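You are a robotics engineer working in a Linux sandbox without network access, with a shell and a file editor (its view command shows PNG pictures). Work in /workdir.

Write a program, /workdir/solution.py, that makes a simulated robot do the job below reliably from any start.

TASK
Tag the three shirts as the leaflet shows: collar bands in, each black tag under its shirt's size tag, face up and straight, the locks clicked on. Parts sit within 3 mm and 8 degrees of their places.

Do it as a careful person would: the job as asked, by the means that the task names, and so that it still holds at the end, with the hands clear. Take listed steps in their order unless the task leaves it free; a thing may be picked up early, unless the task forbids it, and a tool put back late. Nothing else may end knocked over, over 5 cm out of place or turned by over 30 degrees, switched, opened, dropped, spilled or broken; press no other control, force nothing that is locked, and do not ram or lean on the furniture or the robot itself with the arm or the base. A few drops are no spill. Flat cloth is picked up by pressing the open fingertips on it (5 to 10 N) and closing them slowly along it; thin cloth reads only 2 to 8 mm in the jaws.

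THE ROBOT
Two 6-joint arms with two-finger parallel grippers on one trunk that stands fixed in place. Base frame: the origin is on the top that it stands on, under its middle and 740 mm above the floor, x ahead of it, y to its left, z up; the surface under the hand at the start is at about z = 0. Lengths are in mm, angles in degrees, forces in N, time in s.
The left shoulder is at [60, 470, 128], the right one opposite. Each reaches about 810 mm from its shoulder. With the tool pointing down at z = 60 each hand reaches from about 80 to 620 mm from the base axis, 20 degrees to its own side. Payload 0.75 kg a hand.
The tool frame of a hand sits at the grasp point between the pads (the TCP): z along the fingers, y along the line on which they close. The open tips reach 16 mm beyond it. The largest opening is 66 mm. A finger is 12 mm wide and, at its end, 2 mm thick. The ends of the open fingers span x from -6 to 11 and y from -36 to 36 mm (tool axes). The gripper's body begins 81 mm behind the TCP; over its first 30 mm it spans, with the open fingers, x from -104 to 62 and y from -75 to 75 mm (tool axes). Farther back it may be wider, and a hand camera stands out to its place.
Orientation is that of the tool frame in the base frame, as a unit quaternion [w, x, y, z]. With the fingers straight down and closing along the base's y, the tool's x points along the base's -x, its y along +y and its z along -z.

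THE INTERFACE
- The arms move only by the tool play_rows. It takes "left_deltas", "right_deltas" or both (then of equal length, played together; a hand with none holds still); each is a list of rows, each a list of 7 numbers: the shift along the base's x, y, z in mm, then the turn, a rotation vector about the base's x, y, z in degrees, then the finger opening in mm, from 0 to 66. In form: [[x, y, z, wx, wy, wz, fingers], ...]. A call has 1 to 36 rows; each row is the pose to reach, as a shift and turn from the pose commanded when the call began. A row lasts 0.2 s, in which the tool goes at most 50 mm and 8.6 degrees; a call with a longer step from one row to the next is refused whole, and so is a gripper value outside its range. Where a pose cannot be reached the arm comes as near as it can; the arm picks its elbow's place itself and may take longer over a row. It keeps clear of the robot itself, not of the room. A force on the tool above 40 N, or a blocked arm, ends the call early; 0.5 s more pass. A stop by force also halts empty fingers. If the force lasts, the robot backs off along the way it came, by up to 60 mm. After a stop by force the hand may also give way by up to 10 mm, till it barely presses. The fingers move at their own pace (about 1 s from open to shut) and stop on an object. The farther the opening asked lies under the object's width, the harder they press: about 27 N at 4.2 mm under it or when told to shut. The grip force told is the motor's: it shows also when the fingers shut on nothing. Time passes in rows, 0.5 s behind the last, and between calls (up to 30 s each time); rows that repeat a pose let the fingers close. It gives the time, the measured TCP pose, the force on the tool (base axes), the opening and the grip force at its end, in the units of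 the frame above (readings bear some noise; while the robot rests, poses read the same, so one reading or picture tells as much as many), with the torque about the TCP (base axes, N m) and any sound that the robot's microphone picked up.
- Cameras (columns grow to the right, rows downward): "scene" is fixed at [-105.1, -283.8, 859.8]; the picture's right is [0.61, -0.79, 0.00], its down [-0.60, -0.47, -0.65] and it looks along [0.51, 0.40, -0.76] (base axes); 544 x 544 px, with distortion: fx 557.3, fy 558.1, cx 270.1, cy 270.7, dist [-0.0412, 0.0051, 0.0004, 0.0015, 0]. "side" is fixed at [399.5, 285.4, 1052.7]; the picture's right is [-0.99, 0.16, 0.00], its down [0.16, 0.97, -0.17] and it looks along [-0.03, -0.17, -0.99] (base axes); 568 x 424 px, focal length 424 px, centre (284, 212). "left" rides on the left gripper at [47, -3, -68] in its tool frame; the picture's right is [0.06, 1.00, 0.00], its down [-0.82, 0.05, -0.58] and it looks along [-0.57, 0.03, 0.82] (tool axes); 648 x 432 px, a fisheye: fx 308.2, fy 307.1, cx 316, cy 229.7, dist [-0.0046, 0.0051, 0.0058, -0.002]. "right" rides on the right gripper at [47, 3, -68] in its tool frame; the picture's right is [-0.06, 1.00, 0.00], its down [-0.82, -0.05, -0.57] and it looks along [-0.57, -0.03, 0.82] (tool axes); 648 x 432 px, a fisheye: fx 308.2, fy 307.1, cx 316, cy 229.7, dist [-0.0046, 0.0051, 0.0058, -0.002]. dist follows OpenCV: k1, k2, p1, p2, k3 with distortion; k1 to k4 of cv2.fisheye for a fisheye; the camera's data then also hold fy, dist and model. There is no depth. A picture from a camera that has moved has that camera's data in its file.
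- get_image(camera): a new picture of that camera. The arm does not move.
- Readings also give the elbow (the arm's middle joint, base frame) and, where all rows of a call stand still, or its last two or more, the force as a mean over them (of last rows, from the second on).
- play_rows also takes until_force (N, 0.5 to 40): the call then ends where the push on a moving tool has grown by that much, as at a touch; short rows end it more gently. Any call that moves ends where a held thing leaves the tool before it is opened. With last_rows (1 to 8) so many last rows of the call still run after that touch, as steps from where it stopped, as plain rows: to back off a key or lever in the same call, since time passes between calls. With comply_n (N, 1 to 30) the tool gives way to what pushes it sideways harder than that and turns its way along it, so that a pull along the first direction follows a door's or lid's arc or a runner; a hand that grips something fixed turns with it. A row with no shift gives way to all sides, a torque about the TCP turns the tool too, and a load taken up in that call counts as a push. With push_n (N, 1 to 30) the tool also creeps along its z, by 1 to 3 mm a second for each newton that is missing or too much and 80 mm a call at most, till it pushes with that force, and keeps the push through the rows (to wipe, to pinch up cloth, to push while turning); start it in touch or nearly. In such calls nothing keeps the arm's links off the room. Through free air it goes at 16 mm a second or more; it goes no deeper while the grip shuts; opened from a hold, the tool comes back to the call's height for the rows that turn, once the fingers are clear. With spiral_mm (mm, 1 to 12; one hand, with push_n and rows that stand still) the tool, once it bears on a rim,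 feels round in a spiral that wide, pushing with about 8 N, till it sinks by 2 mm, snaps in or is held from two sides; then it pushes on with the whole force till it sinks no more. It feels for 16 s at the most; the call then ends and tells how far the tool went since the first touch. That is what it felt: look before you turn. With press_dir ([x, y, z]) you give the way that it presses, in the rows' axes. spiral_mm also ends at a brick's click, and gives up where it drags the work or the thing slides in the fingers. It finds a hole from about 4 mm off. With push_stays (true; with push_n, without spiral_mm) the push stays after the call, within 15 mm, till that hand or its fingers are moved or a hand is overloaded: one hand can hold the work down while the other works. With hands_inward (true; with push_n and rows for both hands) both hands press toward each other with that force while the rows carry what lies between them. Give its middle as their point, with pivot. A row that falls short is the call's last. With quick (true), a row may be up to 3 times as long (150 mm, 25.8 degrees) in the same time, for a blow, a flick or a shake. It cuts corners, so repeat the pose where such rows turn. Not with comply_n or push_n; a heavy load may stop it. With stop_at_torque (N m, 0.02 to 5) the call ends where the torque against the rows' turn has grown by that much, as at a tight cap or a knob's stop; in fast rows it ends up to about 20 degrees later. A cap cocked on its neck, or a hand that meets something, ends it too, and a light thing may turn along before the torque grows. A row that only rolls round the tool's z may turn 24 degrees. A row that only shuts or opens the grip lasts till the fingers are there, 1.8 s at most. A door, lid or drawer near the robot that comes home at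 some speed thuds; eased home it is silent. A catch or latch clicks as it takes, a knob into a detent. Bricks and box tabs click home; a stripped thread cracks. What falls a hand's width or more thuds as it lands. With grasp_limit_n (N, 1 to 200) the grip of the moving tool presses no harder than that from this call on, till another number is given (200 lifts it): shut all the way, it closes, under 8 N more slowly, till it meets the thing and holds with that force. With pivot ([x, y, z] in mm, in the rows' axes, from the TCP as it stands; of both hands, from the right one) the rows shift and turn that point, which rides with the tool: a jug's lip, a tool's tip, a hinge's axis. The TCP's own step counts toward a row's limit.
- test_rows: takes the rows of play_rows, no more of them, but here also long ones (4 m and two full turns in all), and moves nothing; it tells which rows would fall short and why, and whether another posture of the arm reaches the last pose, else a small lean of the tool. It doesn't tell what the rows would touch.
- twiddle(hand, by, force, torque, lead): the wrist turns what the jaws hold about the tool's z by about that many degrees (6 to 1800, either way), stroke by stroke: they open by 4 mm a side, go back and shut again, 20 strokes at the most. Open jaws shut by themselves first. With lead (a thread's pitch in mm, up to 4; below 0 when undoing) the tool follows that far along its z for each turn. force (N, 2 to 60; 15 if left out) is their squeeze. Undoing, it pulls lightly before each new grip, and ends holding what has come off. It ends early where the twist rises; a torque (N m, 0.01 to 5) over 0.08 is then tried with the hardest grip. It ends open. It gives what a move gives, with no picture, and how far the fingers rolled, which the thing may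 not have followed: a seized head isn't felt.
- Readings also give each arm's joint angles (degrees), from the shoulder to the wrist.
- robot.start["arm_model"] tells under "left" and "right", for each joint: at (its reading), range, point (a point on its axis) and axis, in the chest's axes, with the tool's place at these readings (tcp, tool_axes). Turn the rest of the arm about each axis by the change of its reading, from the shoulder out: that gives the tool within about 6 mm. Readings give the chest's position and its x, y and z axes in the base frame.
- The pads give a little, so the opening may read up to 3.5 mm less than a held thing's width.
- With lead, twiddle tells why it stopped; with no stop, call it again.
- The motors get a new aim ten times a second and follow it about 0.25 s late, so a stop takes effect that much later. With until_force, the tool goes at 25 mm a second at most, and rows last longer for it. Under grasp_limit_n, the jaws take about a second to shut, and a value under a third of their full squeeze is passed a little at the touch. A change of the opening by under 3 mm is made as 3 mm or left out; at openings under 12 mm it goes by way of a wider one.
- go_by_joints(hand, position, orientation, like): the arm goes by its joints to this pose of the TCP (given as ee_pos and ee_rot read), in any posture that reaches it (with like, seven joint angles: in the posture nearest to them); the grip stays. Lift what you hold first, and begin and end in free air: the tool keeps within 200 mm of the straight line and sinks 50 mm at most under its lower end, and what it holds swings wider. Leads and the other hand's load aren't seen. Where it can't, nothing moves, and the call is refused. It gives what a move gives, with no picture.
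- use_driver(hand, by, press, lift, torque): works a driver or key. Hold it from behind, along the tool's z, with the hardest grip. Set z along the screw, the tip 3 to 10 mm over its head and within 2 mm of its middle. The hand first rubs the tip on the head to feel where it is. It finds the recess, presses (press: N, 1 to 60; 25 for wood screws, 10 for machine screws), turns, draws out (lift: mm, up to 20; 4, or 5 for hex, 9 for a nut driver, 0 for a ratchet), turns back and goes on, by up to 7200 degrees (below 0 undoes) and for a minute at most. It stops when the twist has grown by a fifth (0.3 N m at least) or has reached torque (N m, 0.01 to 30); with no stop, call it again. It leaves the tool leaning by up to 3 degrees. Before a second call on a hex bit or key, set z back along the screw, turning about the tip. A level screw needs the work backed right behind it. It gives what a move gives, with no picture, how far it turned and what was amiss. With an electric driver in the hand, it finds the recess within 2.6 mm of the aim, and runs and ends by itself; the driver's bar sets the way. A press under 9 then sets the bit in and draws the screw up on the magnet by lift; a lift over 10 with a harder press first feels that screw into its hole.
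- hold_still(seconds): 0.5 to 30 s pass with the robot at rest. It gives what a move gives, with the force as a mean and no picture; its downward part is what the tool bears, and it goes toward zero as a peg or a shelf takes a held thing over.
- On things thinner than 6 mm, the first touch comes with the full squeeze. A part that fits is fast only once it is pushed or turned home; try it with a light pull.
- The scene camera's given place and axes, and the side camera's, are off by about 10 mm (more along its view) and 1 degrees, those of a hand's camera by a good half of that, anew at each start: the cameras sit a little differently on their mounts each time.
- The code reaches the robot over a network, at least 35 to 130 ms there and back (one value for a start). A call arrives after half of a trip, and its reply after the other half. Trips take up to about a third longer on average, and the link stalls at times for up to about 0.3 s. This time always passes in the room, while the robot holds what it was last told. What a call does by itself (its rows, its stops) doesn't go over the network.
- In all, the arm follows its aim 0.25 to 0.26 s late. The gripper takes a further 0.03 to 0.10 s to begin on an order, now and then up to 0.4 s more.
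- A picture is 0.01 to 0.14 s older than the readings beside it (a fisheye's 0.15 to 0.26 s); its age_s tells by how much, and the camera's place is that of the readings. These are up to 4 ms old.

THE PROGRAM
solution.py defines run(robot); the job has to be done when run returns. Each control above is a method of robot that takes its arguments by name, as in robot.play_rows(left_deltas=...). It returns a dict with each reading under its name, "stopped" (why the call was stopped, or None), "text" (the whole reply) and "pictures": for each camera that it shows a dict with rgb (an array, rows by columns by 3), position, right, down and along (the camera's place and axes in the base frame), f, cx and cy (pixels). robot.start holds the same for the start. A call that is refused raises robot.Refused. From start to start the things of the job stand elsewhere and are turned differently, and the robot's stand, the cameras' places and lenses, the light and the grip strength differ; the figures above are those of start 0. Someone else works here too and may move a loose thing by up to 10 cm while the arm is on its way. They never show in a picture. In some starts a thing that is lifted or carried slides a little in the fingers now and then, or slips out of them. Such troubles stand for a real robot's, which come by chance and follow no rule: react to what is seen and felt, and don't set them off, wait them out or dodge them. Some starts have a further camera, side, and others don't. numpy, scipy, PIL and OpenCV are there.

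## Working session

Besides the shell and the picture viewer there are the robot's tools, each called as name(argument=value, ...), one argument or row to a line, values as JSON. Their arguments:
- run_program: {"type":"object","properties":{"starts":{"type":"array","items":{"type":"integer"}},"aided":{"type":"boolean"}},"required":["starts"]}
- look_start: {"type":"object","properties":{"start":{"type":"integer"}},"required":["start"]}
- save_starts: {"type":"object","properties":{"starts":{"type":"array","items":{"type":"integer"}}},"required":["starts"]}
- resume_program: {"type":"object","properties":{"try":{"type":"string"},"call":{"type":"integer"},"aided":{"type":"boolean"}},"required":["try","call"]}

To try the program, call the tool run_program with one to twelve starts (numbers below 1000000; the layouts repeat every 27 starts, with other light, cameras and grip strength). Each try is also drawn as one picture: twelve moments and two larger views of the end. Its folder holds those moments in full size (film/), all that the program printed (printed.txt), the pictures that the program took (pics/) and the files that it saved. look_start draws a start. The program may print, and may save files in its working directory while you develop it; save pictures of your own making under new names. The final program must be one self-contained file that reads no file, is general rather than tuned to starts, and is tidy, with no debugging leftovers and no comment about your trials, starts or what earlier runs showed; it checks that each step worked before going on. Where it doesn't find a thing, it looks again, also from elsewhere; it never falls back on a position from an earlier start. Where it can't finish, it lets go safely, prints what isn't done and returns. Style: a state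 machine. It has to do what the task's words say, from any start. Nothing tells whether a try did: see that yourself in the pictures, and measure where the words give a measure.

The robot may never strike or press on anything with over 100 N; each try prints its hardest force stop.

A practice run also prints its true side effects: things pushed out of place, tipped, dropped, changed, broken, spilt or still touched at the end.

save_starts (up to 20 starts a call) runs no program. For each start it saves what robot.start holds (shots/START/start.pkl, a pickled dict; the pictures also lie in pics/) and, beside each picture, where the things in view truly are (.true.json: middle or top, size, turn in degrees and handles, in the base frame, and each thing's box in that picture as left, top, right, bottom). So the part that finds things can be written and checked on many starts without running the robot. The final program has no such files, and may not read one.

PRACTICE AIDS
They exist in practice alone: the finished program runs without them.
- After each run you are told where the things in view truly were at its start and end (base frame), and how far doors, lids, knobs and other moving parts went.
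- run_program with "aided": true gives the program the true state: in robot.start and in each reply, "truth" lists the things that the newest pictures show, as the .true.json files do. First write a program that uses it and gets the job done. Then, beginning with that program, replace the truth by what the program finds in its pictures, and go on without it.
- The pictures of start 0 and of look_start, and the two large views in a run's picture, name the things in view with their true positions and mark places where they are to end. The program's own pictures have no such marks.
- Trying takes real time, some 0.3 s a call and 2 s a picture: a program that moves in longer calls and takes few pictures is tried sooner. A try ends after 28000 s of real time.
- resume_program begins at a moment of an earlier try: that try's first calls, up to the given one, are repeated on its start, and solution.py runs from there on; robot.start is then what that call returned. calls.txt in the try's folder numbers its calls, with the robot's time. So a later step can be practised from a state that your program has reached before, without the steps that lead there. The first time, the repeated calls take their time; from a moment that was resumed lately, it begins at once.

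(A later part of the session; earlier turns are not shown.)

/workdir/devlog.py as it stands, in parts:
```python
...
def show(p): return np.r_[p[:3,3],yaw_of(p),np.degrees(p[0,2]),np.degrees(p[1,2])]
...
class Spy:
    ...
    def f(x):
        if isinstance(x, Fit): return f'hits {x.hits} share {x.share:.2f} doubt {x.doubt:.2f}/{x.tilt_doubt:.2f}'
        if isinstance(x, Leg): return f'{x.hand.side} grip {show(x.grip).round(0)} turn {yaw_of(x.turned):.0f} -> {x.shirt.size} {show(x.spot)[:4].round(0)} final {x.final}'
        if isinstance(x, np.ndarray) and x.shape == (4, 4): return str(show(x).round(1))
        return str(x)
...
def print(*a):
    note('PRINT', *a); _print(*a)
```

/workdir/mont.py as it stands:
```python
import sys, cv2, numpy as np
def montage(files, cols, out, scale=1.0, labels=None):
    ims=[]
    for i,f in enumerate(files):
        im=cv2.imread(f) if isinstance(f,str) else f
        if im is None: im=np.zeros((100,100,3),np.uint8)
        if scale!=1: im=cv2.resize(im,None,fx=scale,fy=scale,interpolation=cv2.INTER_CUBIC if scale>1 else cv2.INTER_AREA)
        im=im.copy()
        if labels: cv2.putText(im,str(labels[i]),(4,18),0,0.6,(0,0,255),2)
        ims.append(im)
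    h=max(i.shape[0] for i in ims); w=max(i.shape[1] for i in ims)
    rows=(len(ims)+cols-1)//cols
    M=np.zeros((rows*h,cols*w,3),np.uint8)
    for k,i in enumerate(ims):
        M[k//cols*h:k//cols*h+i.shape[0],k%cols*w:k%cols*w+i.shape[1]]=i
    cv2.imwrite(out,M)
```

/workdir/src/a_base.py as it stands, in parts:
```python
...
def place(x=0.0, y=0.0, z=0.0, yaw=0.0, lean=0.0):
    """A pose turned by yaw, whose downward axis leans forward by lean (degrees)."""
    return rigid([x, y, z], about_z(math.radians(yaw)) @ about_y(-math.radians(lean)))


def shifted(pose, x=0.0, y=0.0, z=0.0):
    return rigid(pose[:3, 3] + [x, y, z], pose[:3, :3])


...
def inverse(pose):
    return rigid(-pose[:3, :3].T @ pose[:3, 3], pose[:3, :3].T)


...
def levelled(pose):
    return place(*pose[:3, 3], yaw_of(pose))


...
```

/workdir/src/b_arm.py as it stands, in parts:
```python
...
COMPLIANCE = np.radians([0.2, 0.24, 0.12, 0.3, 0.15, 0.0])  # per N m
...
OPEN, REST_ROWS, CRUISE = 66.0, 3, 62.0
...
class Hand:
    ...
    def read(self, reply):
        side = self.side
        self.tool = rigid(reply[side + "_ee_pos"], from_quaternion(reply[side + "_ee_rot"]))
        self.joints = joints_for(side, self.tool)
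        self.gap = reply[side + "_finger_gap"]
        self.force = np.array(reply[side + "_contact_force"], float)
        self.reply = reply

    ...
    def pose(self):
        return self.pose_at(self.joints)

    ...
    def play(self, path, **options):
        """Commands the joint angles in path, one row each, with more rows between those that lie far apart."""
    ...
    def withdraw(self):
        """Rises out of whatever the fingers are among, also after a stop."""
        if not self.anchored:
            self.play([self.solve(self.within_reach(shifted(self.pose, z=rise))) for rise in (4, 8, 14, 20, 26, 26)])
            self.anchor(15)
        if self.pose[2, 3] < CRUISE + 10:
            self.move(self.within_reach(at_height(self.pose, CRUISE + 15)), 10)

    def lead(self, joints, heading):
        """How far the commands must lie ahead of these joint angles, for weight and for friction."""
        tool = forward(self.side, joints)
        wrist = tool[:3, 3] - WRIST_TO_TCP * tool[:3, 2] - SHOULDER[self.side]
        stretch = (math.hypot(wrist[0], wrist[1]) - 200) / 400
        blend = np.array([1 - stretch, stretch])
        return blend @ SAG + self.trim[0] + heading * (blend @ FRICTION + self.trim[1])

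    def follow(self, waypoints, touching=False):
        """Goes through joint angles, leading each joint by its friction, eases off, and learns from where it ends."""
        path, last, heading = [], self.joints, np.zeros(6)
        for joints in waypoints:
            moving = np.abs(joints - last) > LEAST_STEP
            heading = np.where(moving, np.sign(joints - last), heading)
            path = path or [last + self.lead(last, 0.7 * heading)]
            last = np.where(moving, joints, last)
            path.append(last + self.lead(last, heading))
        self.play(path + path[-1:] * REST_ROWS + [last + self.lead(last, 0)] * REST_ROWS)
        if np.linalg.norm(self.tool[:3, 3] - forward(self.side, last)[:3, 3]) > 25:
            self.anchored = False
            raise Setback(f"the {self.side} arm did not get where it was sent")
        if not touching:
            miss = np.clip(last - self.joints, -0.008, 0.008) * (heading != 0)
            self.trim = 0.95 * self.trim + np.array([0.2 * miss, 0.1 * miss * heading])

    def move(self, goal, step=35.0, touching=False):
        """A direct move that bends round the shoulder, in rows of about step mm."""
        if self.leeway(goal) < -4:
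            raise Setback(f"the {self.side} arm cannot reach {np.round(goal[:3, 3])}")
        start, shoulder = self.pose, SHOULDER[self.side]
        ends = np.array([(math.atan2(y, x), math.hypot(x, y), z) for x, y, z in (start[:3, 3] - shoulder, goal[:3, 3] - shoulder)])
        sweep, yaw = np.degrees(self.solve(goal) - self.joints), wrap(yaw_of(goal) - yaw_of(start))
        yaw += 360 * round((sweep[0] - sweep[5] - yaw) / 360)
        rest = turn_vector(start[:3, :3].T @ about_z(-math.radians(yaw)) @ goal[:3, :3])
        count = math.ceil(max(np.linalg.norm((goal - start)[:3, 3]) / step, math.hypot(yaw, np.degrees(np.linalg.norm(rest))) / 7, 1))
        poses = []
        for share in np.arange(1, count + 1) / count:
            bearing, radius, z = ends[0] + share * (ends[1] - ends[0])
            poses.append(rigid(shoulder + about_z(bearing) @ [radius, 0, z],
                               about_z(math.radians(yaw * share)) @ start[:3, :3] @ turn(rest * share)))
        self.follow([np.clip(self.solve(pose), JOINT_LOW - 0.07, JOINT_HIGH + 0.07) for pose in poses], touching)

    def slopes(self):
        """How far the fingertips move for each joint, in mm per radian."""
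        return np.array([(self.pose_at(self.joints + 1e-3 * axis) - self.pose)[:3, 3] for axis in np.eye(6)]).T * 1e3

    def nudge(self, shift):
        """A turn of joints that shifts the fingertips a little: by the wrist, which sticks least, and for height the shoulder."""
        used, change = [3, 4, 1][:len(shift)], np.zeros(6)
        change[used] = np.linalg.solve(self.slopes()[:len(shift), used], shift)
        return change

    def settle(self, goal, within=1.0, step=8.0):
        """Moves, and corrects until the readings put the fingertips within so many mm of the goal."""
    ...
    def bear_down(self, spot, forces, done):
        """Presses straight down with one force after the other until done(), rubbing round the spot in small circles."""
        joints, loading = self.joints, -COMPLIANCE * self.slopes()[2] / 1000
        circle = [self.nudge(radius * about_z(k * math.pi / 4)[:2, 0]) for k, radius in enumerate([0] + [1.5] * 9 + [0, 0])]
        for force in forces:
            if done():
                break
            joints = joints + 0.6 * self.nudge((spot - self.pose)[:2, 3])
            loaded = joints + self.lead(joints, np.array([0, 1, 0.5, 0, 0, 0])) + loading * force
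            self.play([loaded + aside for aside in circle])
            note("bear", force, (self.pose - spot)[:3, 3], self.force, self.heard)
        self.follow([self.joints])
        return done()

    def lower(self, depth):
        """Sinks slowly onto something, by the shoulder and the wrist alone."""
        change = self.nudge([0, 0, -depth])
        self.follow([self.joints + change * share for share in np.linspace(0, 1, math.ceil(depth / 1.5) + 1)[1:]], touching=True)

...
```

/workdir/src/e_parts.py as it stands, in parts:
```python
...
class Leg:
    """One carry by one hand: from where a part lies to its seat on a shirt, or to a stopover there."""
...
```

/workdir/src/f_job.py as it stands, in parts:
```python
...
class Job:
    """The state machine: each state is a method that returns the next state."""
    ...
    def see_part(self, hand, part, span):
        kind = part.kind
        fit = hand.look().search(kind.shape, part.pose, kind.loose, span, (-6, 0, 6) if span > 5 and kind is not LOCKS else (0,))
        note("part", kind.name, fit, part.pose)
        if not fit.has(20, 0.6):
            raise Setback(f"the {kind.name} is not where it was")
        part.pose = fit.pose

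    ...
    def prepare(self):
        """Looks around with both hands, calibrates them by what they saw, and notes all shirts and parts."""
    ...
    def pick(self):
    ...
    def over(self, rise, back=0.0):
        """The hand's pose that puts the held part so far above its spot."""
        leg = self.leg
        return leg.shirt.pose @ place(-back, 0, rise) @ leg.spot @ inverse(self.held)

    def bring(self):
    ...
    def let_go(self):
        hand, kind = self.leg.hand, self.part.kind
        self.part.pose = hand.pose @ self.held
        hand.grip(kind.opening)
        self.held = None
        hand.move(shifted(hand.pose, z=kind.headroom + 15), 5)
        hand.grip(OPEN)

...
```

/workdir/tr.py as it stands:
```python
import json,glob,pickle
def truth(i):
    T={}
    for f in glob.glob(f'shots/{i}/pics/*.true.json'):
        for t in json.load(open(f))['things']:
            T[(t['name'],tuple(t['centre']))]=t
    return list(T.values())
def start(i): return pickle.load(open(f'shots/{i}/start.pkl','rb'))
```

```bash
cd /workdir && cat src/f_job.py; cat devlog.py; cat mk.sh pr.sh; cat e11.py skip.py; cat slips.py
```

```text
# ---------------------------------------------------------------- the job

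PARK = {"left": place(300, 400, 170, 0, 5), "right": place(300, -290, 170, 0, 5)}
LOOKOUTS = {"right": [place(300, -250, 190, 20, 5), place(230, -110, 160, 0, 5), place(270, 20, 130, -15, 20),
                      place(400, -20, 130, 10, 28), place(420, -170, 110, 0, 25)],
            "left": [place(240, 60, 130, -15, 20), place(230, 240, 160, 0, 0), place(400, 130, 130, 0, 28), place(400, 330, 130, 0, 25),
                     place(430, 480, 160, 0, 15), place(290, 480, 170, 20, 0), place(230, 500, 170, 0, -22)]}
LOCK_ON_TIP = 9.0  # how far above its seat a lock rests on the pin's tip
MOST_SETBACKS = 7


class Job:
    """The state machine: each state is a method that returns the next state."""

    def __init__(self, robot):
        self.robot = robot
        self.hands = {side: Hand(robot, side) for side in LOOKOUTS}
        self.filter = OffsetFilter(self.hands.values())
        self.shirts, self.parts = {}, []
        self.part = self.leg = self.held = self.lost = None
        self.setbacks = self.surveys = 0

    def run(self):
        state = self.prepare
        while state:
            try:
                state = state()
            except (Setback, self.robot.Refused) as setback:
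                print("Setback:", setback)
                self.setbacks += 1
                state = None if state == self.leave else self.recover if self.setbacks <= MOST_SETBACKS else self.leave

    def use(self, side):
        """This hand, with the other one out of its way."""
        for hand in self.hands.values():
            if hand.side != side and abs(hand.pose[1, 3]) < abs(PARK[hand.side][1, 3]) - 20:
                hand.travel(PARK[hand.side])
        return self.hands[side]

    # ---- seeing

    def see_shirt(self, hand, shirt, view):
        """Finds the shirt near where it was; what lies on it is left out of the picture."""
        for kind in shirt.wears:
            view.hide_part(kind, shirt.pose @ kind.seat, 9)
        for part in self.parts:
            if shirt.bears(part.pose) and not (part is self.part and self.held is not None):
                view.hide_part(part.kind, part.pose, 9)
        fit = view.search(shirt.shape, shirt.pose, (1, 1, 1.5, 4, 4, 2.5), 3)
        if not fit.has(35, 0.85):
            wider = view.search(shirt.shape, shirt.pose, (2, 2, 3, 8, 8, 5), 15, range(-6, 7, 3))
            fit = wider if wider.share > fit.share + 0.05 else fit
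        note("shirt", shirt.size, fit, shirt.pose)
        if not fit.has(35, 0.72):
            raise Setback(f"shirt {shirt.size} is not where it was")
        shirt.pose = self.filter.learn(hand, view, shirt.size, fit)

    def see_part(self, hand, part, span):
        kind = part.kind
        fit = hand.look().search(kind.shape, part.pose, kind.loose, span, (-6, 0, 6) if span > 5 and kind is not LOCKS else (0,))
        note("part", kind.name, fit, part.pose)
        if not fit.has(20, 0.6):
            raise Setback(f"the {kind.name} is not where it was")
        part.pose = fit.pose

    def see_held(self, shape=None):
        """Measures how the part sits in the fingers; returns the picture with the part masked."""
        hand, kind = self.leg.hand, self.part.kind
        view, shape = hand.look(), shape or kind.held_shape
        fit = view.fit(shape, hand.pose @ self.held, kind.slide)
        if fit.share < 0.8:
            slid = view.best(shape, hand.pose @ kind.slides @ self.held, kind.slide)
            fit = slid if slid.share > fit.share + 0.15 and slid.hits > fit.hits else fit
        note("held", kind.name, fit, hand.pose @ self.held)
        if not fit.has(*kind.held_plainly):
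            raise Setback(f"the {kind.name} is not in the fingers as it should be")
        self.held = inverse(hand.pose) @ fit.pose
        view.hide_part(kind, fit.pose)
        return view

    def spot_shirts(self, hand, picture):
        """Notes the shirts that this picture shows well, anywhere in it."""
        view, found = hand.view(picture), []
        if self.held is not None:
            view.hide_part(self.part.kind, view.hand @ self.held)
        for guess in view.sweep(SHIRTS[4], SHIRT_TOP, range(-20, 21, 4), 6, 2.5):
            if apart(guess, view.pose) < 260 and all(apart(guess, pose) > 100 for pose in found):
                guess = view.fit(SHIRTS[4], guess, (3, 3, 3, 8, 8, 8), 9).pose
                size = view.hue(carry(guess, oval(STICKER, 12, 12, 16, BORDER)[0]))
                if size in SHIRTS:
                    shirt = self.shirts.get(size) or Shirt(size)
                    for kind in shirt.wears:
                        view.hide_part(kind, guess @ kind.seat, 9)
                    fit = view.fit(shirt.shape, guess, (3, 3, 3, 8, 8, 8), 6)
                    note("spot shirt", size, fit, np.eye(4))
                    if fit.has(70, 0.85):
                        found.append(fit.pose)
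                        shirt.pose = self.filter.learn(hand, view, size, fit)
                        self.shirts[size] = shirt

    def spot_parts(self, view, kind):
        """Notes the loose parts of this kind that this picture shows well."""
        for guess in view.sweep(kind.shape, kind.rest, kind.yaws, 16):
            if apart(guess, view.pose) > 300 or any(shirt.bears(guess) for shirt in self.shirts.values()):
                continue
            fit = view.fit(kind.shape, guess, (1, 1, kind.loose[2], 5, 5, 2), 4)
            if (fit.has(*kind.plainly) and view.shows(kind.shape, fit.pose)
                    and all(apart(fit.pose, part.pose) > 28 for part in self.parts if part.kind is kind)):
                note("spot", kind.name, fit, np.eye(4))
                self.parts.append(Part(kind, at_height(levelled(fit.pose), kind.rest)))

    # ---- planning

    def missing(self):
        """The kinds of which fewer parts have been seen than are still needed."""
        needed = collections.Counter(kind for step in STEPS for kind in step.values())
        needed.subtract(kind for shirt in self.shirts.values() for kind in shirt.wears)
        needed.subtract(part.kind for part in self.parts)
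        return list(+needed)

    def legs(self, kind, pose, overhanging, shirt, spot, final):
        """The ways in which one hand can take a part from this pose to this spot on the shirt."""
        for leeway, hand, grip in itertools.product((14, 6, 0), self.hands.values(), kind.grips(overhanging)):
            ends = [spot @ place(yaw=yaw) for yaw in kind.turns if abs(wrap(yaw + yaw_of(grip))) < 70]
            end = next((end for end in ends if hand.reaches(shirt.pose @ end @ grip, 14)), None)
            for yaw in kind.turns if end is not None else ():
                start = pose @ place(yaw=yaw) @ grip
                if abs(yaw_of(start)) < 80 and hand.reaches(start, leeway):
                    yield Leg(hand, grip, place(yaw=yaw), shirt, end, final)

    def stopovers(self, kind):
        """The spots on the shirts where such a part can be put down for a while, those between the arms first."""
        return sorted(((host, spot) for host in self.shirts.values() for spot in kind.stopovers),
                      key=lambda stop: abs((stop[0].pose @ stop[1])[1, 3]))

    def route(self, part, shirt):
        """The legs that bring the part to its seat on this shirt, by a stopover if no hand reaches both."""
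        kind = part.kind
        direct = next(self.legs(kind, part.pose, part.shirt is not None, shirt, kind.seat, True), None)
        if direct:
            return [direct]
        for host, spot in self.stopovers(kind)[:4]:
            last = next(self.legs(kind, host.pose @ spot, True, shirt, kind.seat, True), None)
            first = last and next(self.legs(kind, part.pose, part.shirt is not None, host, spot, False), None)
            if first:
                return [first, last]
        return None

    # ---- the states

    def prepare(self):
        """Looks around with both hands, calibrates them by what they saw, and notes all shirts and parts."""
        for hand in self.hands.values():
            hand.anchor(50)
        pictures = {}
        for side, lookouts in LOOKOUTS.items():
            hand = self.use(side)
            hand.move(at_height(lookouts[0], 240))
            pictures[hand] = []
            for pose in lookouts:
                hand.move(pose)
                pictures[hand].append(hand.picture())
            fit = find_fingers(hand, pictures[hand])
            note("fingers", side, fit, np.eye(4))
            if fit.has(60, 0.7):
                hand.mount = inverse(fit.pose) @ hand.mount
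            for picture in pictures[hand]:
                self.spot_shirts(hand, picture)
        for hand in pictures:
            for picture in pictures[hand]:
                for kind in self.missing():
                    self.spot_parts(hand.view(picture), kind)
        return self.choose

    def survey(self):
        """Looks around again, first where something went missing, until all that is still needed has been seen."""
        self.surveys += 1
        aside = (0, 60, -60)[self.surveys % 3]
        lookouts = [(side, shifted(pose, y=aside)) for side in LOOKOUTS for pose in LOOKOUTS[side]]
        if self.lost is not None:
            x, y = self.lost[:2, 3]
            near = place(np.clip(x - 20, 250, 420), y, 150, 0, -15 if x < 280 else 5)
            lookouts = [(self.leg.hand.side, near)] + sorted(lookouts, key=lambda lookout: apart(lookout[1], self.lost))
        for side, pose in lookouts:
            hand = self.use(side)
            hand.travel(hand.within_reach(pose))
            picture = hand.picture()
            self.spot_shirts(hand, picture)
            for kind in self.missing():
                self.spot_parts(hand.view(picture), kind)
            if len(self.shirts) == len(SHIRTS) and not self.missing():
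                break
        return self.choose

    def choose(self):
        """Picks the next carry of the first step that is not yet done on all shirts."""
        self.leg = self.lost = None
        if len(self.shirts) < len(SHIRTS):
            raise Setback("not all shirts are in sight")
        for step in STEPS:
            waiting = [shirt for shirt in self.shirts.values() if step[shirt.size] not in shirt.wears]
            if not waiting:
                continue
            routes, costs = {}, np.full((len(self.parts), len(waiting)), 1e6)
            for (i, part), (j, shirt) in itertools.product(enumerate(self.parts), enumerate(waiting)):
                route = part.kind is step[shirt.size] and self.route(part, shirt)
                if route:
                    routes[i, j], costs[i, j] = route, 1000 * len(route) + apart(part.pose, shirt.pose) ** 2 / 1000
            pairs = [pair for pair in zip(*linear_sum_assignment(costs)) if pair in routes]
            if not pairs:
                self.parts = [part for part in self.parts if part.kind not in step.values()]
                raise Setback(f"no {step[waiting[0].size].name} is in sight and in reach")
            pair = max(pairs, key=lambda pair: (self.parts[pair[0]].shirt is not None, len(routes[pair])))
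            self.part, self.leg = self.parts[pair[0]], routes[pair][0]
            note("choose", self.part.kind.name, self.leg)
            return self.pick
        return self.leave

    def pick(self):
        part, kind, grip = self.part, self.part.kind, self.leg.turned @ self.leg.grip
        hand = self.use(self.leg.hand.side)
        hand.grip(OPEN)
        above = kind.headroom - grip[2, 3]
        hand.travel(hand.within_reach(shifted(part.pose @ grip, z=above + 45)))
        self.see_part(hand, part, 15)
        if not hand.reaches(part.pose @ grip, -1):
            return self.choose
        hand.move(shifted(part.pose @ grip, z=above), 15)
        self.see_part(hand, part, 3)
        hand.grip(kind.opening)
        hand.settle(part.pose @ grip, 1.0, 5)
        self.held = inverse(hand.pose) @ part.pose @ self.leg.turned
        hand.grip(0.0, kind.squeeze)
        note("gap", hand.gap)
        if not self.holds():
            raise Setback(f"the fingers missed the {kind.name}")
        hand.move(hand.within_reach(at_height(hand.pose, CRUISE + self.hanging())), 8)
        self.see_held()
        return self.bring

    def holds(self):
        least, most = self.part.kind.gaps
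        return self.held is not None and least < self.leg.hand.gap < most

    def hanging(self):
        """How far the held part reaches below the fingertips."""
        hand = self.leg.hand
        return max(0.0, hand.pose[2, 3] - carry(hand.pose @ self.held, np.vstack(self.part.kind.hulls))[:, 2].min())

    def over(self, rise, back=0.0):
        """The hand's pose that puts the held part so far above its spot."""
        leg = self.leg
        return leg.shirt.pose @ place(-back, 0, rise) @ leg.spot @ inverse(self.held)

    def bring(self):
        hand, leg, kind = self.leg.hand, self.leg, self.part.kind
        for host, spot in self.stopovers(kind):
            if hand.leeway(self.over(15)) < 0:
                leg.shirt, leg.spot, leg.final = host, spot, False
        back = (leg.spot @ inverse(self.held))[0, 3] + 40
        hand.travel(hand.within_reach(self.over(42, back)), self.hanging())
        self.see_shirt(hand, leg.shirt, self.see_held())
        if not leg.final:
            return self.set_down
        return {BANDS: self.insert, LOCKS: self.cap}.get(kind, self.thread)

    def let_go(self):
        hand, kind = self.leg.hand, self.part.kind
        self.part.pose = hand.pose @ self.held
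        hand.grip(kind.opening)
        self.held = None
        hand.move(shifted(hand.pose, z=kind.headroom + 15), 5)
        hand.grip(OPEN)

    def set_down(self):
        hand, leg = self.leg.hand, self.leg
        hand.settle(self.over(8), 1.5, 15)
        self.see_held()
        hand.move(self.over(0.5 if self.part.kind in (BANDS, LOCKS) else 3), 2)
        self.let_go()
        self.part.pose, self.part.shirt = leg.shirt.pose @ leg.spot, leg.shirt
        return self.choose

    def insert(self):
        hand, leg = self.leg.hand, self.leg
        hand.move(hand.within_reach(self.over(40)))
        hand.move(self.over(15), 8)
        self.see_shirt(hand, leg.shirt, self.see_held())
        hand.settle(self.over(13), 1.0)
        hand.move(self.over(5), 1.5)
        self.see_shirt(hand, leg.shirt, self.see_held(SEATED_BAND))
        note("band", inverse(leg.shirt.pose @ leg.spot) @ hand.pose @ self.held)
        hand.move(self.over(-0.5), 1.5)
        self.let_go()
        return self.check

    def thread(self):
        hand, leg = self.leg.hand, self.leg
        tip = PIN_HEIGHT - leg.spot[2, 3]
        for _ in range(4):
            hand.move(self.over(tip + 6), 8)
            self.see_shirt(hand, leg.shirt, self.see_held())
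            hand.settle(self.over(tip + 3), 1.0)
            hand.move(self.over(tip - 4), 1.5)
            self.see_shirt(hand, leg.shirt, self.see_held())
            hole = inverse(leg.shirt.pose) @ hand.pose @ self.held
            note("hole", hole)
            if hole[2, 3] < PIN_HEIGHT - 1.5:
                hand.move(self.over(tip - 7), 1.5)
                self.let_go()
                return self.check
        raise Setback(f"the {self.part.kind.name} does not go onto the pin")

    def cap(self):
        """Sets the lock over the pin, and presses as hard as the fingers' hold on it allows."""
        hand, leg = self.leg.hand, self.leg

        def rise():
            return (hand.pose - self.over(0))[2, 3]

        for _ in range(3):
            hand.move(self.over(LOCK_ON_TIP + 7), 8)
            self.see_shirt(hand, leg.shirt, self.see_held())
            hand.settle(self.over(LOCK_ON_TIP + 3, -1), 0.7)
            hand.lower(rise() - 4)
            note("cap", (hand.pose - self.over(0))[:3, 3], hand.force)
            if hand.bear_down(self.over(0, -1), (3, 4, 5), lambda: rise() < LOCK_ON_TIP - 1.7):
                hand.move(self.over(1.5, -1), 1.5, touching=True)
                hand.heard = ""
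                hand.bear_down(self.over(0, -1), range(12, 33, 5), lambda: "snap" in hand.heard or rise() < -3)
                self.part.clicked = "snap" in hand.heard
                self.let_go()
                return self.check
        raise Setback("the lock does not go over the pin")

    def press(self):
        """Presses on the lock's top with the edge of the shut fingertips until it clicks."""
        hand, leg = self.leg.hand, self.leg
        tips = leg.shirt.pose @ leg.spot @ rigid([0, 0, 0], leg.grip[:3, :3]) @ place(5.5)
        hand.grip(0.0)
        hand.move(shifted(tips, z=14), 12)
        hand.settle(shifted(tips, z=5), 0.7)
        hand.heard = ""
        hand.lower(5)
        self.part.clicked = hand.bear_down(hand.pose, (10, 16, 21, 25, 28, 31, 20, 12), lambda: "snap" in hand.heard)
        hand.withdraw()
        hand.grip(OPEN)
        if not self.part.clicked:
            raise Setback("the lock did not click")
        return self.check

    def check(self):
        """Looks, with the hand clear, whether the part sits as it should."""
        hand, shirt, part, kind = self.leg.hand, self.leg.shirt, self.part, self.part.kind
        hand.travel(hand.within_reach(shirt.pose @ place(-30, 0, 60, 0, 15)))
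        picture = hand.picture()
        view = hand.view(picture)
        view.hide_part(kind, shirt.pose @ kind.seat, 9)
        self.see_shirt(hand, shirt, view)
        seat = shirt.pose @ kind.seat
        fit = hand.view(picture).search(kind.seated_shape, seat, kind.seated, 0 if kind is LOCKS else 5)
        note("check", kind.name, fit, seat)
        if not (fit.has(*kind.plainly) and kind.sits(inverse(seat) @ fit.pose)):
            print(f"The {kind.name} does not sit on shirt {shirt.size}.")
            return self.seek
        if kind is LOCKS and not part.clicked:
            return self.press
        shirt.wears.append(kind)
        self.parts.remove(part)
        self.setbacks = 0
        return self.choose

    def seek(self):
        hand, kind = self.leg.hand, self.part.kind
        self.lost = self.part.pose
        for back in (60, 10):
            hand.travel(hand.within_reach(place(self.lost[0, 3] - back, self.lost[1, 3], 110, 0, 10))); hand.look()
        note("lost", self.lost, now(kind.name.split()[0]))
        self.parts.remove(self.part)
        self.setbacks += 3
        return self.survey

    def recover(self):
        if self.leg is None:
            for hand in self.hands.values():
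                hand.withdraw()
            return self.survey
        hand, kind = self.leg.hand, self.part.kind
        hand.look()
        if self.holds():
            hand.withdraw()
            self.spot_shirts(hand, hand.picture())
            return self.bring
        if self.held is not None:
            self.part.pose, self.held = hand.pose @ self.held, None
        hand.grip(max(hand.opening, kind.opening))
        hand.withdraw()
        hand.grip(OPEN)
        if self.part not in self.parts:
            return self.survey
        return self.check if self.leg.final and apart(self.part.pose, self.leg.shirt.pose @ kind.seat) < 30 else self.seek

    def leave(self):
        for side, hand in self.hands.items():
            hand.grip(OPEN)
            hand.withdraw()
            hand.travel(PARK[side])


def run(robot):
    Job(robot).run()


# ================================================================ development only
import pickle, traceback, time as _time
np.set_printoptions(precision=2, suppress=True, linewidth=170)
DEV = dict(calls=[], views=[], fits=[], notes=[])
def show(p): return np.r_[p[:3,3],yaw_of(p),np.degrees(p[0,2]),np.degrees(p[1,2])]
def _strip(r):
    r = dict(r)
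    if r.get('pictures'):
        r['pictures'] = {k: {a: b for a, b in v.items() if a != 'rgb'} for k, v in r['pictures'].items()}
    return r
class Spy:
    def __init__(s, robot): s._r = robot; s.start = robot.start; s.Refused = robot.Refused; DEV['start'] = _strip(robot.start)
    def __getattr__(s, name):
        f = getattr(s._r, name)
        def g(**kw):
            if len(DEV['calls']) > 1500: raise SystemError('too many calls')
            r = f(**kw); DEV['calls'].append((name, kw, _strip(r)))
            if name == 'get_image':
                for p in r['pictures'].values(): p['call'] = len(DEV['calls'])
                DEV['truth'] = r.get('truth')
            return r
        return g
_vi = View.__init__
def _vinit(s, picture, pose, hand=None, gap=OPEN):
    _vi(s, picture, pose, hand, gap); s.id = len(DEV['views'])
    DEV['views'].append(dict(pic={a: b for a, b in picture.items() if a != 'rgb'}, pose=pose, hand=hand, gap=gap, hidden=[]))
View.__init__ = _vinit
_vh = View.hide
def _vhide(s, points, rim=5):
    _vh(s, points, rim)
    if hasattr(s, 'id'): DEV['views'][s.id]['hidden'].append((np.array(points), rim))
View.hide = _vhide
def _name(shape):
    for k, v in globals().items():
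        if v is shape and k.isupper(): return k
        if isinstance(v, dict) and k.isupper() and k != 'DEV':
            for a, b in v.items():
                if b is shape: return f'{k}[{a!r}]'
_depth = [0]
def _wrapfit(fn):
    def g(s, shape, guess, *a, **k):
        _depth[0] += 1
        try: f = fn(s, shape, guess, *a, **k)
        finally: _depth[0] -= 1
        if not _depth[0] and f is not None and hasattr(s, 'id'):
            DEV['fits'].append(dict(view=s.id, shape=_name(shape), guess=guess if guess.ndim == 2 else guess[len(guess) // 2], args=a, kw=k, fn=fn.__name__, pose=f.pose, hit=f.hit, in_sight=f.in_sight, hits=f.hits, share=f.share, doubt=f.doubt, tilt_doubt=f.tilt_doubt))
        return f
    return g
View.fit = _wrapfit(View.fit); View.search = _wrapfit(View.search); View.best = _wrapfit(View.best)
def things(robot, name):
    return sorted([t for t in robot.start['truth'] if name in t['name']], key=lambda t: -t['centre'][1])
def now(name): return [(t['name'], t['centre'], t['yaw'], t['tilt']) for t in DEV.get('truth') or [] if name in t['name']]
_run = run
def run(robot):
    try: _run(Spy(robot))
    except Exception: print(traceback.format_exc()[-1000:])
    finally:
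        pickle.dump(DEV, open('log.pkl', 'wb')); open('notes.txt', 'w').write('\n'.join(DEV['notes']) + '\n')
def note(what, *a):
    def f(x):
        if isinstance(x, Fit): return f'hits {x.hits} share {x.share:.2f} doubt {x.doubt:.2f}/{x.tilt_doubt:.2f}'
        if isinstance(x, Leg): return f'{x.hand.side} grip {show(x.grip).round(0)} turn {yaw_of(x.turned):.0f} -> {x.shirt.size} {show(x.spot)[:4].round(0)} final {x.final}'
        if isinstance(x, np.ndarray) and x.shape == (4, 4): return str(show(x).round(1))
        return str(x)
    a = list(a)
    if len(a) == 3 and isinstance(a[1], Fit): a[2] = inverse(a[2]) @ a[1].pose
    if what == 'check':
        names = dict(collar='band', black='black', size='size', lock='lock'); p = DEV['fits'][-1]['pose']
        a += [[t[1:] for t in now(names[a[0].split()[0]]) if math.dist(t[1][:2], p[:2, 3]) < 60]]
    DEV['notes'].append(' '.join([f'c{len(DEV["calls"])} v{len(DEV["views"])-1}', what, *map(f, a)]))
_print = print
def print(*a):
    note('PRINT', *a); _print(*a)
#!/bin/bash
# mk.sh [script]  -> development build
cd /workdir; cat src/*.py $1 devlog.py > solution.py; python3 -m py_compile solution.py
#!/bin/bash
# pr.sh run-glob [grep pattern]
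for d in /workdir/runs/$1; do echo "== $d"; grep -E "${2:-.}" $d/notes.txt | sed -E 's/  +/ /g; s/\[ /[/g; s/ \]/]/g; s/ hits / h/; s/ share / s/; s/ doubt / d/' | cut -c1-${W:-150}; done
def tag_truth(hand, shirt, kind):
    hand.picture()
    ts = now("tag") 
    ts = [t for t in ts if "lock" not in t[0] and "rack" not in t[0] and "leaf" not in t[0]]
    t = min(ts, key=lambda t: math.dist(t[1][:2], hand.pose[:2, 3]))
    return t[1:]
def run(robot):
    job = Job(robot); job.prepare()
    tags = sorted([p for p in job.parts if isinstance(p.kind, Tag)], key=lambda p: -p.pose[1, 3])
    trials = [("body", 6, "left", place(-35, -55, -1), [(12, 2), (0, 2), (12, 8), (0, 8), (25, 8)]),
              ("half", 4, "left", place(-35, 28, 2), [(12, 2), (0, 2), (12, 8), (0, 8)])]
    for (name, size, side, spot, variants), part in zip(trials, tags):
        hand, shirt, kind = job.hands[side], job.shirts[size], part.kind
        job.part, job.leg = part, Leg(hand, place(kind.middle, 0, -4, 0, 16), place(), shirt, spot, False)
        job.pick(); job.bring()
        for lean, force in variants:
            if job.held is not None:
                hand.move(job.over(25)); hand.settle(job.over(6), 1.5); job.let_go(); part.pose = shirt.pose @ spot
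            grip = place(kind.middle, 0, 0, 0, lean)
            hand.move(shifted(part.pose @ grip, z=30))
            try:
                job.see_part(hand, part, 12)
                hand.settle(shifted(part.pose @ grip, z=6), 1.0); job.see_part(hand, part, 3)
            except Setback as e: print(e)
            rest = show(inverse(shirt.pose) @ part.pose).round(1)
            hand.lower(11)
            joints = hand.joints
            hand.play([joints + hand.lead(joints, np.array([0, 1, 0.5, 0, 0, 0])) - COMPLIANCE * hand.slopes()[2] / 1000 * force] * 4)
            a = show(inverse(part.pose) @ hand.pose).round(1); f = hand.force
            job.held = inverse(hand.pose) @ part.pose
            hand.grip(0.0, 4.0); gap = hand.gap
            try:
                if not job.holds(): raise Setback("missed")
                hand.move(shifted(hand.pose, z=18), 3, touching=True); job.see_held()
                print(name, rest, lean, force, a[2], f[2], gap, "OK", show(job.held).round(1))
            except Setback as e:
                print(name, rest, lean, force, a[2], f[2], gap, str(e)[:60]); job.held = None
                hand.withdraw(); hand.grip(OPEN)
        if job.held is not None:
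            hand.move(job.over(25)); hand.settle(job.over(6), 1.5); job.let_go()
_seek = Job.seek
def seek(self):
    part, shirt = self.part, self.leg.shirt
    names = dict(collar='band', black='black', size='size', lock='lock')
    _seek(self); self.setbacks = 0
    if any(math.dist(t[1][:2], self.lost[:2, 3]) < 110 and t[3] < 1 and t[1][2] in (10, 12) for t in now(names[part.kind.name.split()[0]])): return self.survey
    next(s for s in [shirt, *self.shirts.values()] if part.kind not in s.wears and any(step[s.size] is part.kind for step in STEPS)).wears.append(part.kind)
    return self.choose
Job.seek = seek
from off import *
import re
for d in [x for g in sys.argv[1:] for x in sorted(glob.glob('runs/'+g))]:
    D=pickle.load(open(d+'/log.pkl','rb')); n=0; t0=0; out=[]
    T=[0]
    for c in D['calls']: T.append(c[2].get('time_s') or T[-1])
    for l in D['notes']:
        c=int(l.split()[0][1:]); t=T[c]
        if ' gap ' in l: n+=1; t0=t
        m=re.search(r'held (.*) hits (\d+) share ([\d.]+).*\[(.*)\]',l)
        if m:
            v=np.array(m[4].split(),float)
            if np.abs(v[:3]).max()>3 or np.abs(v[3:]).max()>4: out.append(f'   #{n} +{t-t0:.0f}s c{c} {m[1]} s{m[3]} {v}')
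        if 'left the tool' in l: out.append(f'   #{n} +{t-t0:.1f}s t={t:.0f} c{c} DROP')
    print(d,len(out)); print('\n'.join(out[:10])) if out else 0
```

View /workdir/start0/pics/000_scene.png

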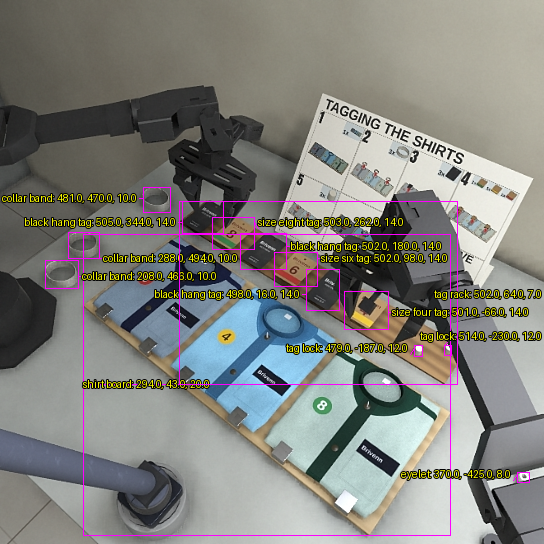

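```bash
cd /workdir && ls runs | tail -30 && python3 slips.py '03[0-3]*' && cat off.py sheet.py && python3 - <<'E'
import json
for t in json.load(open('shots/0/pics/000_side.true.json')) if False else []: print(t)
E
ls shots/0 shots/0/pics
```

```text
024_start9
025_start9
026_start9
027_start9
028_start10
028_start11
028_start12
028_start7
028_start8
028_start9
029_start7
029_start8
029_start9
030_start8
031_start10
031_start7
031_start8
032_start10
032_start7
032_start8
033_start13
033_start14
033_start15
033_start16
033_start17
033_start18
033_start19
033_start20
034_start15
035_start15
runs/030_start8 0
runs/031_start10 0
runs/031_start7 1
   #4 +7s c235 lock s0.84 [ 1.3 -0.  -0.2 -0.   9.8  0. ]
runs/031_start8 0
runs/032_start10 0
runs/032_start7 0
runs/032_start8 0
runs/033_start13 0
runs/033_start14 4
   #5 +9.8s t=255 c133 DROP
   #9 +7s c208 size 8 tag s0.96 [-0.1 -0.1 -4.4 -0.1  1.   0.3]
   #10 +2.3s t=427 c222 DROP
   #16 +7s c360 lock s0.76 [ 2.3 -0.1 -1.3  0.   9.8  0.1]
runs/033_start15 1
   #4 +4s c111 collar band s0.99 [-2.2  0.6 -0.  -4.8  0.   0.1]
runs/033_start16 0
runs/033_start17 2
   #8 +6.6s t=385 c195 DROP
   #16 +11s c395 lock s0.84 [ 2.6 -0.  -1.1 -0.   9.8  0. ]
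runs/033_start18 1
   #5 +3s c132 black tag s0.97 [6.1 0.9 0.3 0.3 2.  0.9]
runs/033_start19 0
runs/033_start20 0
import glob,pickle,sys,time
import numpy as np, cv2
from mont import montage
import tr
for f in sorted(glob.glob('/workdir/src/*.py')): exec(compile(open(f).read(),f,'exec'))
np.set_printoptions(precision=2,suppress=True,linewidth=170)
def old_log(path):
    L=pickle.load(open(path,'rb'))
    return L[0]['r'],[e for e in L if e['kind']=='pic']
def old_tool(e): return rigid(e['p'],nearest_rotation(e['R']))
def bgr(view): return cv2.cvtColor(np.clip(view.image,0,255).astype(np.uint8),cv2.COLOR_RGB2BGR)
def overlay(view,items,scale=2,crop=None,gamma=1.0):
    im=bgr(view)
    if gamma!=1: im=(255*(im/255.)**gamma).astype(np.uint8)
    im=cv2.resize(im,None,fx=scale,fy=scale,interpolation=cv2.INTER_CUBIC)
    for shape,fit in items:
        pose=getattr(fit,'pose',fit)
        pts=shape.outline(inverse(pose)@view.pose,2.5)[0] if hasattr(shape,'outline') else np.asarray(shape,float)
        px=view.project(carry(pose,pts))
        for k,p in enumerate(px):
            c=(0,0,255)
            if hasattr(fit,'hit') and len(fit.hit)==len(px): c=(0,255,0) if fit.hit[k] else ((0,0,255) if fit.in_sight[k] else (255,128,0))
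            q=(p+0.5)*scale-0.5
            cv2.circle(im,(int(q[0]*16),int(q[1]*16)),16,c,-1,cv2.LINE_AA,4)
    if crop is not None:
        c=(view.project(np.asarray(crop[0],float))+0.5)*scale
        im=cv2.getRectSubPix(im,crop[1],(float(c[0]),float(c[1])))
    return cv2.rotate(im,cv2.ROTATE_180)
def show(p): return np.r_[p[:3,3],yaw_of(p),np.degrees(p[0,2]),np.degrees(p[1,2])]
import os,json
class Run:
    def __init__(s,name):
        if not os.path.isdir(name): name=sorted(glob.glob(f'/workdir/runs/{name}'))[-1]
        s.dir=name; s.D=pickle.load(open(name+'/log.pkl','rb')); s.pics={}
        fs=sorted([f for f in glob.glob(name+'/pics/*.png') if not os.path.basename(f).startswith('000_')],key=lambda f:int(os.path.basename(f).split('_')[0]))
        calls=[i+1 for i,c in enumerate(s.D['calls']) if c[0]=='get_image']
        s.pics=dict(zip(calls[::-1],fs[::-1])) if len(fs)>=len(calls) else dict(zip(calls,fs))
        s.fits=s.D['fits']
    def view(s,i,hidden=True):
        v=s.D['views'][i]; pic=dict(v['pic'])
        pic['rgb']=cv2.cvtColor(cv2.imread(s.pics[pic['call']]),cv2.COLOR_BGR2RGB)
        V=View(pic,v['pose'],v['hand'],v['gap']); V.call=pic['call']; V.gap=v['gap']
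        if hidden:
            for pts,rim in v['hidden']: V.hide(pts,rim)
        return V
    def draw(s,i,scale=1,crop=None,gamma=1.0):
        class F: pass
        items=[]
        for f in s.fits:
            if f['view']==i and f['shape']:
                o=F(); o.__dict__.update(f); items.append((eval(f['shape']),o))
        return overlay(s.view(i),items,scale,crop,gamma)
    def sheet(s,ids,out='v/a.png',cols=2,scale=1,shrink=1.0):
        ids=[i for i in ids if s.D['views'][i]['pic'].get('call') in s.pics]
        montage([s.draw(i,scale) for i in ids],cols,out,shrink,[f"v{i} c{s.D['views'][i]['pic']['call']}" for i in ids])
def joint_log(R,side):
    S=R.D['start']; tool=rigid(S[side+'_ee_pos'],from_quaternion(S[side+'_ee_rot'])); aim=tool.copy(); out=[]
    for i,(n,kw,r) in enumerate(R.D['calls']):
        if n=='play_rows' and side+'_deltas' in kw:
            rows=np.array(kw[side+'_deltas']); 
            aims=[rigid(aim[:3,3]+d[:3],turn(np.radians(d[3:6]))@aim[:3,:3]) for d in rows]
            tool=rigid(r[side+'_ee_pos'],from_quaternion(r[side+'_ee_rot']))
            aim=tool.copy() if r['stopped'] else aims[-1]
            out.append(dict(call=i+1,cmd=np.degrees([joints_for(side,a) for a in aims]),q=np.degrees(joints_for(side,tool)),tool=tool,r=r,kw=kw))
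        elif n=='go_by_joints' and kw['hand']==side: aim=rigid(kw['position'],from_quaternion(kw['orientation']))
        elif n=='get_image' and kw['camera']==side:
            out.append(dict(call=i+1,cam=camera_pose(r['pictures'][side]),tool=tool,r=r))
    return out
from off import *
R=Run(sys.argv[1]); ids=[int(a) for a in sys.argv[2:]]
R.sheet(ids,'v/a.png',2 if len(ids)<=4 else 3,1,1.0 if len(ids)<=4 else 0.75)
shots/0:
pics
start.pkl

shots/0/pics:
000_left.json
000_left.png
000_left.true.json
000_right.json
000_right.png
000_right.true.json
000_scene.json
000_scene.png
000_scene.true.json
000_side.json
000_side.png
000_side.true.json
```

```bash
cd /workdir && cp -r src src_ctx5 && python3 - <<'E'
import re
p='src/b_arm.py'; s=open(p).read()
s=s.replace('''    def follow(self, waypoints, touching=False):
        """Goes through joint angles, leading each joint by its friction, eases off, and learns from where it ends."""
        path, last, heading = [], self.joints, np.zeros(6)
''','''    def follow(self, waypoints, touching=False, push=0.0):
        """Goes through joint angles, leading each joint by its friction, eases off, and learns from where it ends.

        push: how hard the fingertips press down on the way (N).
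        """
        path, last, heading = [], self.joints, np.zeros(6)
''')
s=s.replace('''        self.play(path + path[-1:] * REST_ROWS + [last + self.lead(last, 0)] * REST_ROWS)
''','''        path = [joints + push * self.loading() for joints in path]
        self.play(path + path[-1:] * REST_ROWS + [last + self.lead(last, 0)] * REST_ROWS)
''')
s=s.replace("def move(self, goal, step=35.0, touching=False):","def move(self, goal, step=35.0, touching=False, push=0.0):")
s=s.replace("for pose in poses], touching)","for pose in poses], touching, push)")
s=s.replace('''    def nudge(self, shift):''','''    def loading(self):
        """How far the commands must lie ahead of the joints for each newton that the fingertips press down."""
        return -COMPLIANCE * self.slopes()[2] / 1000

    def nudge(self, shift):''')
s=s.replace("joints, loading = self.joints, -COMPLIANCE * self.slopes()[2] / 1000","joints, loading = self.joints, self.loading()")
open(p,'w').write(s)
E
cat > e12.py <<'E'
def run(robot):
    job = Job(robot); job.prepare()
    tags = sorted([p for p in job.parts if isinstance(p.kind, Tag)], key=lambda p: -p.pose[1, 3])
    trials = [("press", 4, "left", place(-10, 62, -1)), ("pinch", 6, "left", place(-10, -62, -1))]
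    for (name, size, side, spot), part in zip(trials, tags):
        hand, shirt, kind = job.hands[side], job.shirts[size], part.kind
        job.part, job.leg = part, Leg(hand, place(kind.middle, 0, -6.5, 0, 16), place(), shirt, spot, False)
        job.pick(); job.bring()
        hand.move(job.over(25)); hand.settle(job.over(9), 1.5); job.let_go(); part.pose = shirt.pose @ spot
        for force, move in ((3, place(-25, 0)), (6, place(25, 0)), (5, place(0, 15, 0, 15)), (5, place(0, -15, 0, -15)), (5, place(-20, -50 * np.sign(spot[1, 3])))):
            grip = place(kind.middle, 0, 0, 0, 10)
            try:
                hand.move(shifted(levelled(part.pose) @ grip, z=30))
                job.see_part(hand, part, 15)
                before = part.pose
                hand.grip(30.0 if name == "press" else OPEN)
                hand.settle(shifted(levelled(part.pose) @ grip, z=6), 1.0)
                hand.lower(9)
                a = show(inverse(part.pose) @ hand.pose).round(1); f = hand.force
                if name == "pinch": hand.grip(0.0, 4.0)
                start = hand.pose; gap = hand.gap
                goal = levelled(start) @ move @ inverse(levelled(start)) @ start
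                hand.move(goal, 5, True, force)
                end = hand.pose; f2 = hand.force
                if name == "pinch": hand.grip(OPEN)
                hand.move(shifted(hand.pose, z=25), 5); hand.grip(OPEN)
                part.pose = end @ inverse(start) @ before; want = part.pose
                job.see_part(hand, part, 25)
                print(name, force, show(move)[:4], 'z', a[2], f[2], f2[2], gap, 'hand miss', show(inverse(goal) @ end).round(1)[:4], 'slip', show(inverse(want) @ part.pose).round(1)[:4])
            except Setback as e:
                print(name, force, str(e)[:80]); hand.grip(OPEN); hand.withdraw()
E
./mk.sh e12.py
```

```text
(no output)
```

run_program(
  starts=[15],
  aided=true,
)

```text
start 15: the program ran to its end; ended at 315 s after 154 calls; force stops 0; side effects: none; picture: runs/036_start15/film.png
truly, at the start (base frame, mm): shirt board middle [272.0, 72.0, 20.0], turned -87.0 degrees; collar band middle [218.0, 500.0, 10.0], turned -73.0 degrees; black hang tag middle [491.0, 319.0, 14.0], turned -89.0 degrees; size six tag middle [498.0, 73.0, 14.0], turned -89.0 degrees; collar band middle [317.0, 497.0, 10.0], turned -100.0 degrees; black hang tag middle [495.0, 155.0, 14.0], turned -89.0 degrees; size four tag middle [504.0, -91.0, 14.0], turned -89.0 degrees; collar band middle [446.0, 481.0, 10.0], turned -70.0 degrees; black hang tag middle [498.0, -9.0, 14.0], turned -89.0 degrees; size eight tag middle [493.0, 237.0, 14.0], turned -89.0 degrees; tag lock middle [523.0, -171.0, 12.0], turned 91.0 degrees; tag lock middle [487.0, -213.0, 12.0], turned 91.0 degrees; tag lock middle [524.0, -255.0, 12.0], turned 91.0 degrees; thumb nut middle [310.0, -425.0, 7.0], turned 90.0 degrees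; tag rack middle [500.0, 39.0, 7.0], turned -89.0 degrees; eyelet middle [370.0, -425.0, 8.0], turned 90.0 degrees
truly, at the end (base frame, mm): shirt board middle [273.0, 60.0, 20.0], turned -87.0 degrees; collar band middle [218.0, 500.0, 10.0], turned -73.0 degrees; black hang tag middle [261.0, 100.0, 22.0], turned -87.0 degrees; size six tag middle [498.0, 73.0, 14.0], turned -89.0 degrees; collar band middle [317.0, 497.0, 10.0], turned -100.0 degrees; black hang tag middle [495.0, 155.0, 14.0], turned -89.0 degrees; size four tag middle [504.0, -91.0, 14.0], turned -89.0 degrees; collar band middle [446.0, 481.0, 10.0], turned -70.0 degrees; black hang tag middle [498.0, -9.0, 14.0], turned -89.0 degrees; size eight tag middle [256.0, 193.0, 22.0], turned -94.0 degrees; tag lock middle [523.0, -171.0, 12.0], turned 91.0 degrees; tag lock middle [487.0, -213.0, 12.0], turned 91.0 degrees; tag lock middle [524.0, -255.0, 12.0], turned 91.0 degrees; thumb nut middle [310.0, -425.0, 7.0], turned 90.0 degrees; thumb nut middle [250.0, -425.0, 7.0], turned 90.0 degrees; eyelet middle [370.0, -425.0, 8.0], turned 90.0 degrees
press 3 [-25.   0.   0.  -0.] z 1.1 1.1 2.7 29.8 hand miss [ 1.4 -1.6 -0.3  0.1] slip [ 8.2 -0.1  0.1  0.1]
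press 6 [25.  0.  0. -0.] z 1.2 -0.2 -0.6 29.8 hand miss [-0.8 -0.6  0.2 -0.2] slip [-2.8 -3.3  0.2 -0.3]
press 5 [ 0. 15.  0. 15.] z 1.0 1.8 -2.3 29.6 hand miss [ 0.1 -0.6  0.2 -0.1] slip [ -3.7 -12.2  -0.1 -13.3]
press 5 [  0. -15.   0. -15.] z 1.1 1.9 1.9 29.8 hand miss [ 1.5  1.8 -0.1 -0. ] slip [-3.3 10.3 -0.3 10.4]
press 5 [-20. -50.   0.  -0.] z 1.0 2.5 6.7 29.6 hand miss [ 6.3 10.7 -1.1  0.7] slip [ 9.6 10.4 -0.2  2.4]
pinch 3 the left arm was stopped: stopped in row 4 (left hand): the held thing left the 
pinch 6 [25.  0.  0. -0.] z -0.1 4.7 -1.4 58.3 hand miss [-0.6 -1.2  0.3 -0. ] slip [-24.8  -0.7  -0.2  -0.4]
pinch 5 the left arm was stopped: stopped in row 6 (left hand): the held thing left the 
pinch 5 [  0. -15.   0. -15.] z 0.3 7.5 0.8 54.6 hand miss [ 1.2 -0.2 -0.2 -0.3] slip [-5.  -2.   0.4  0.9]
pinch 5 the left arm was stopped: stopped in row 4 (left hand): the held thing left the
```

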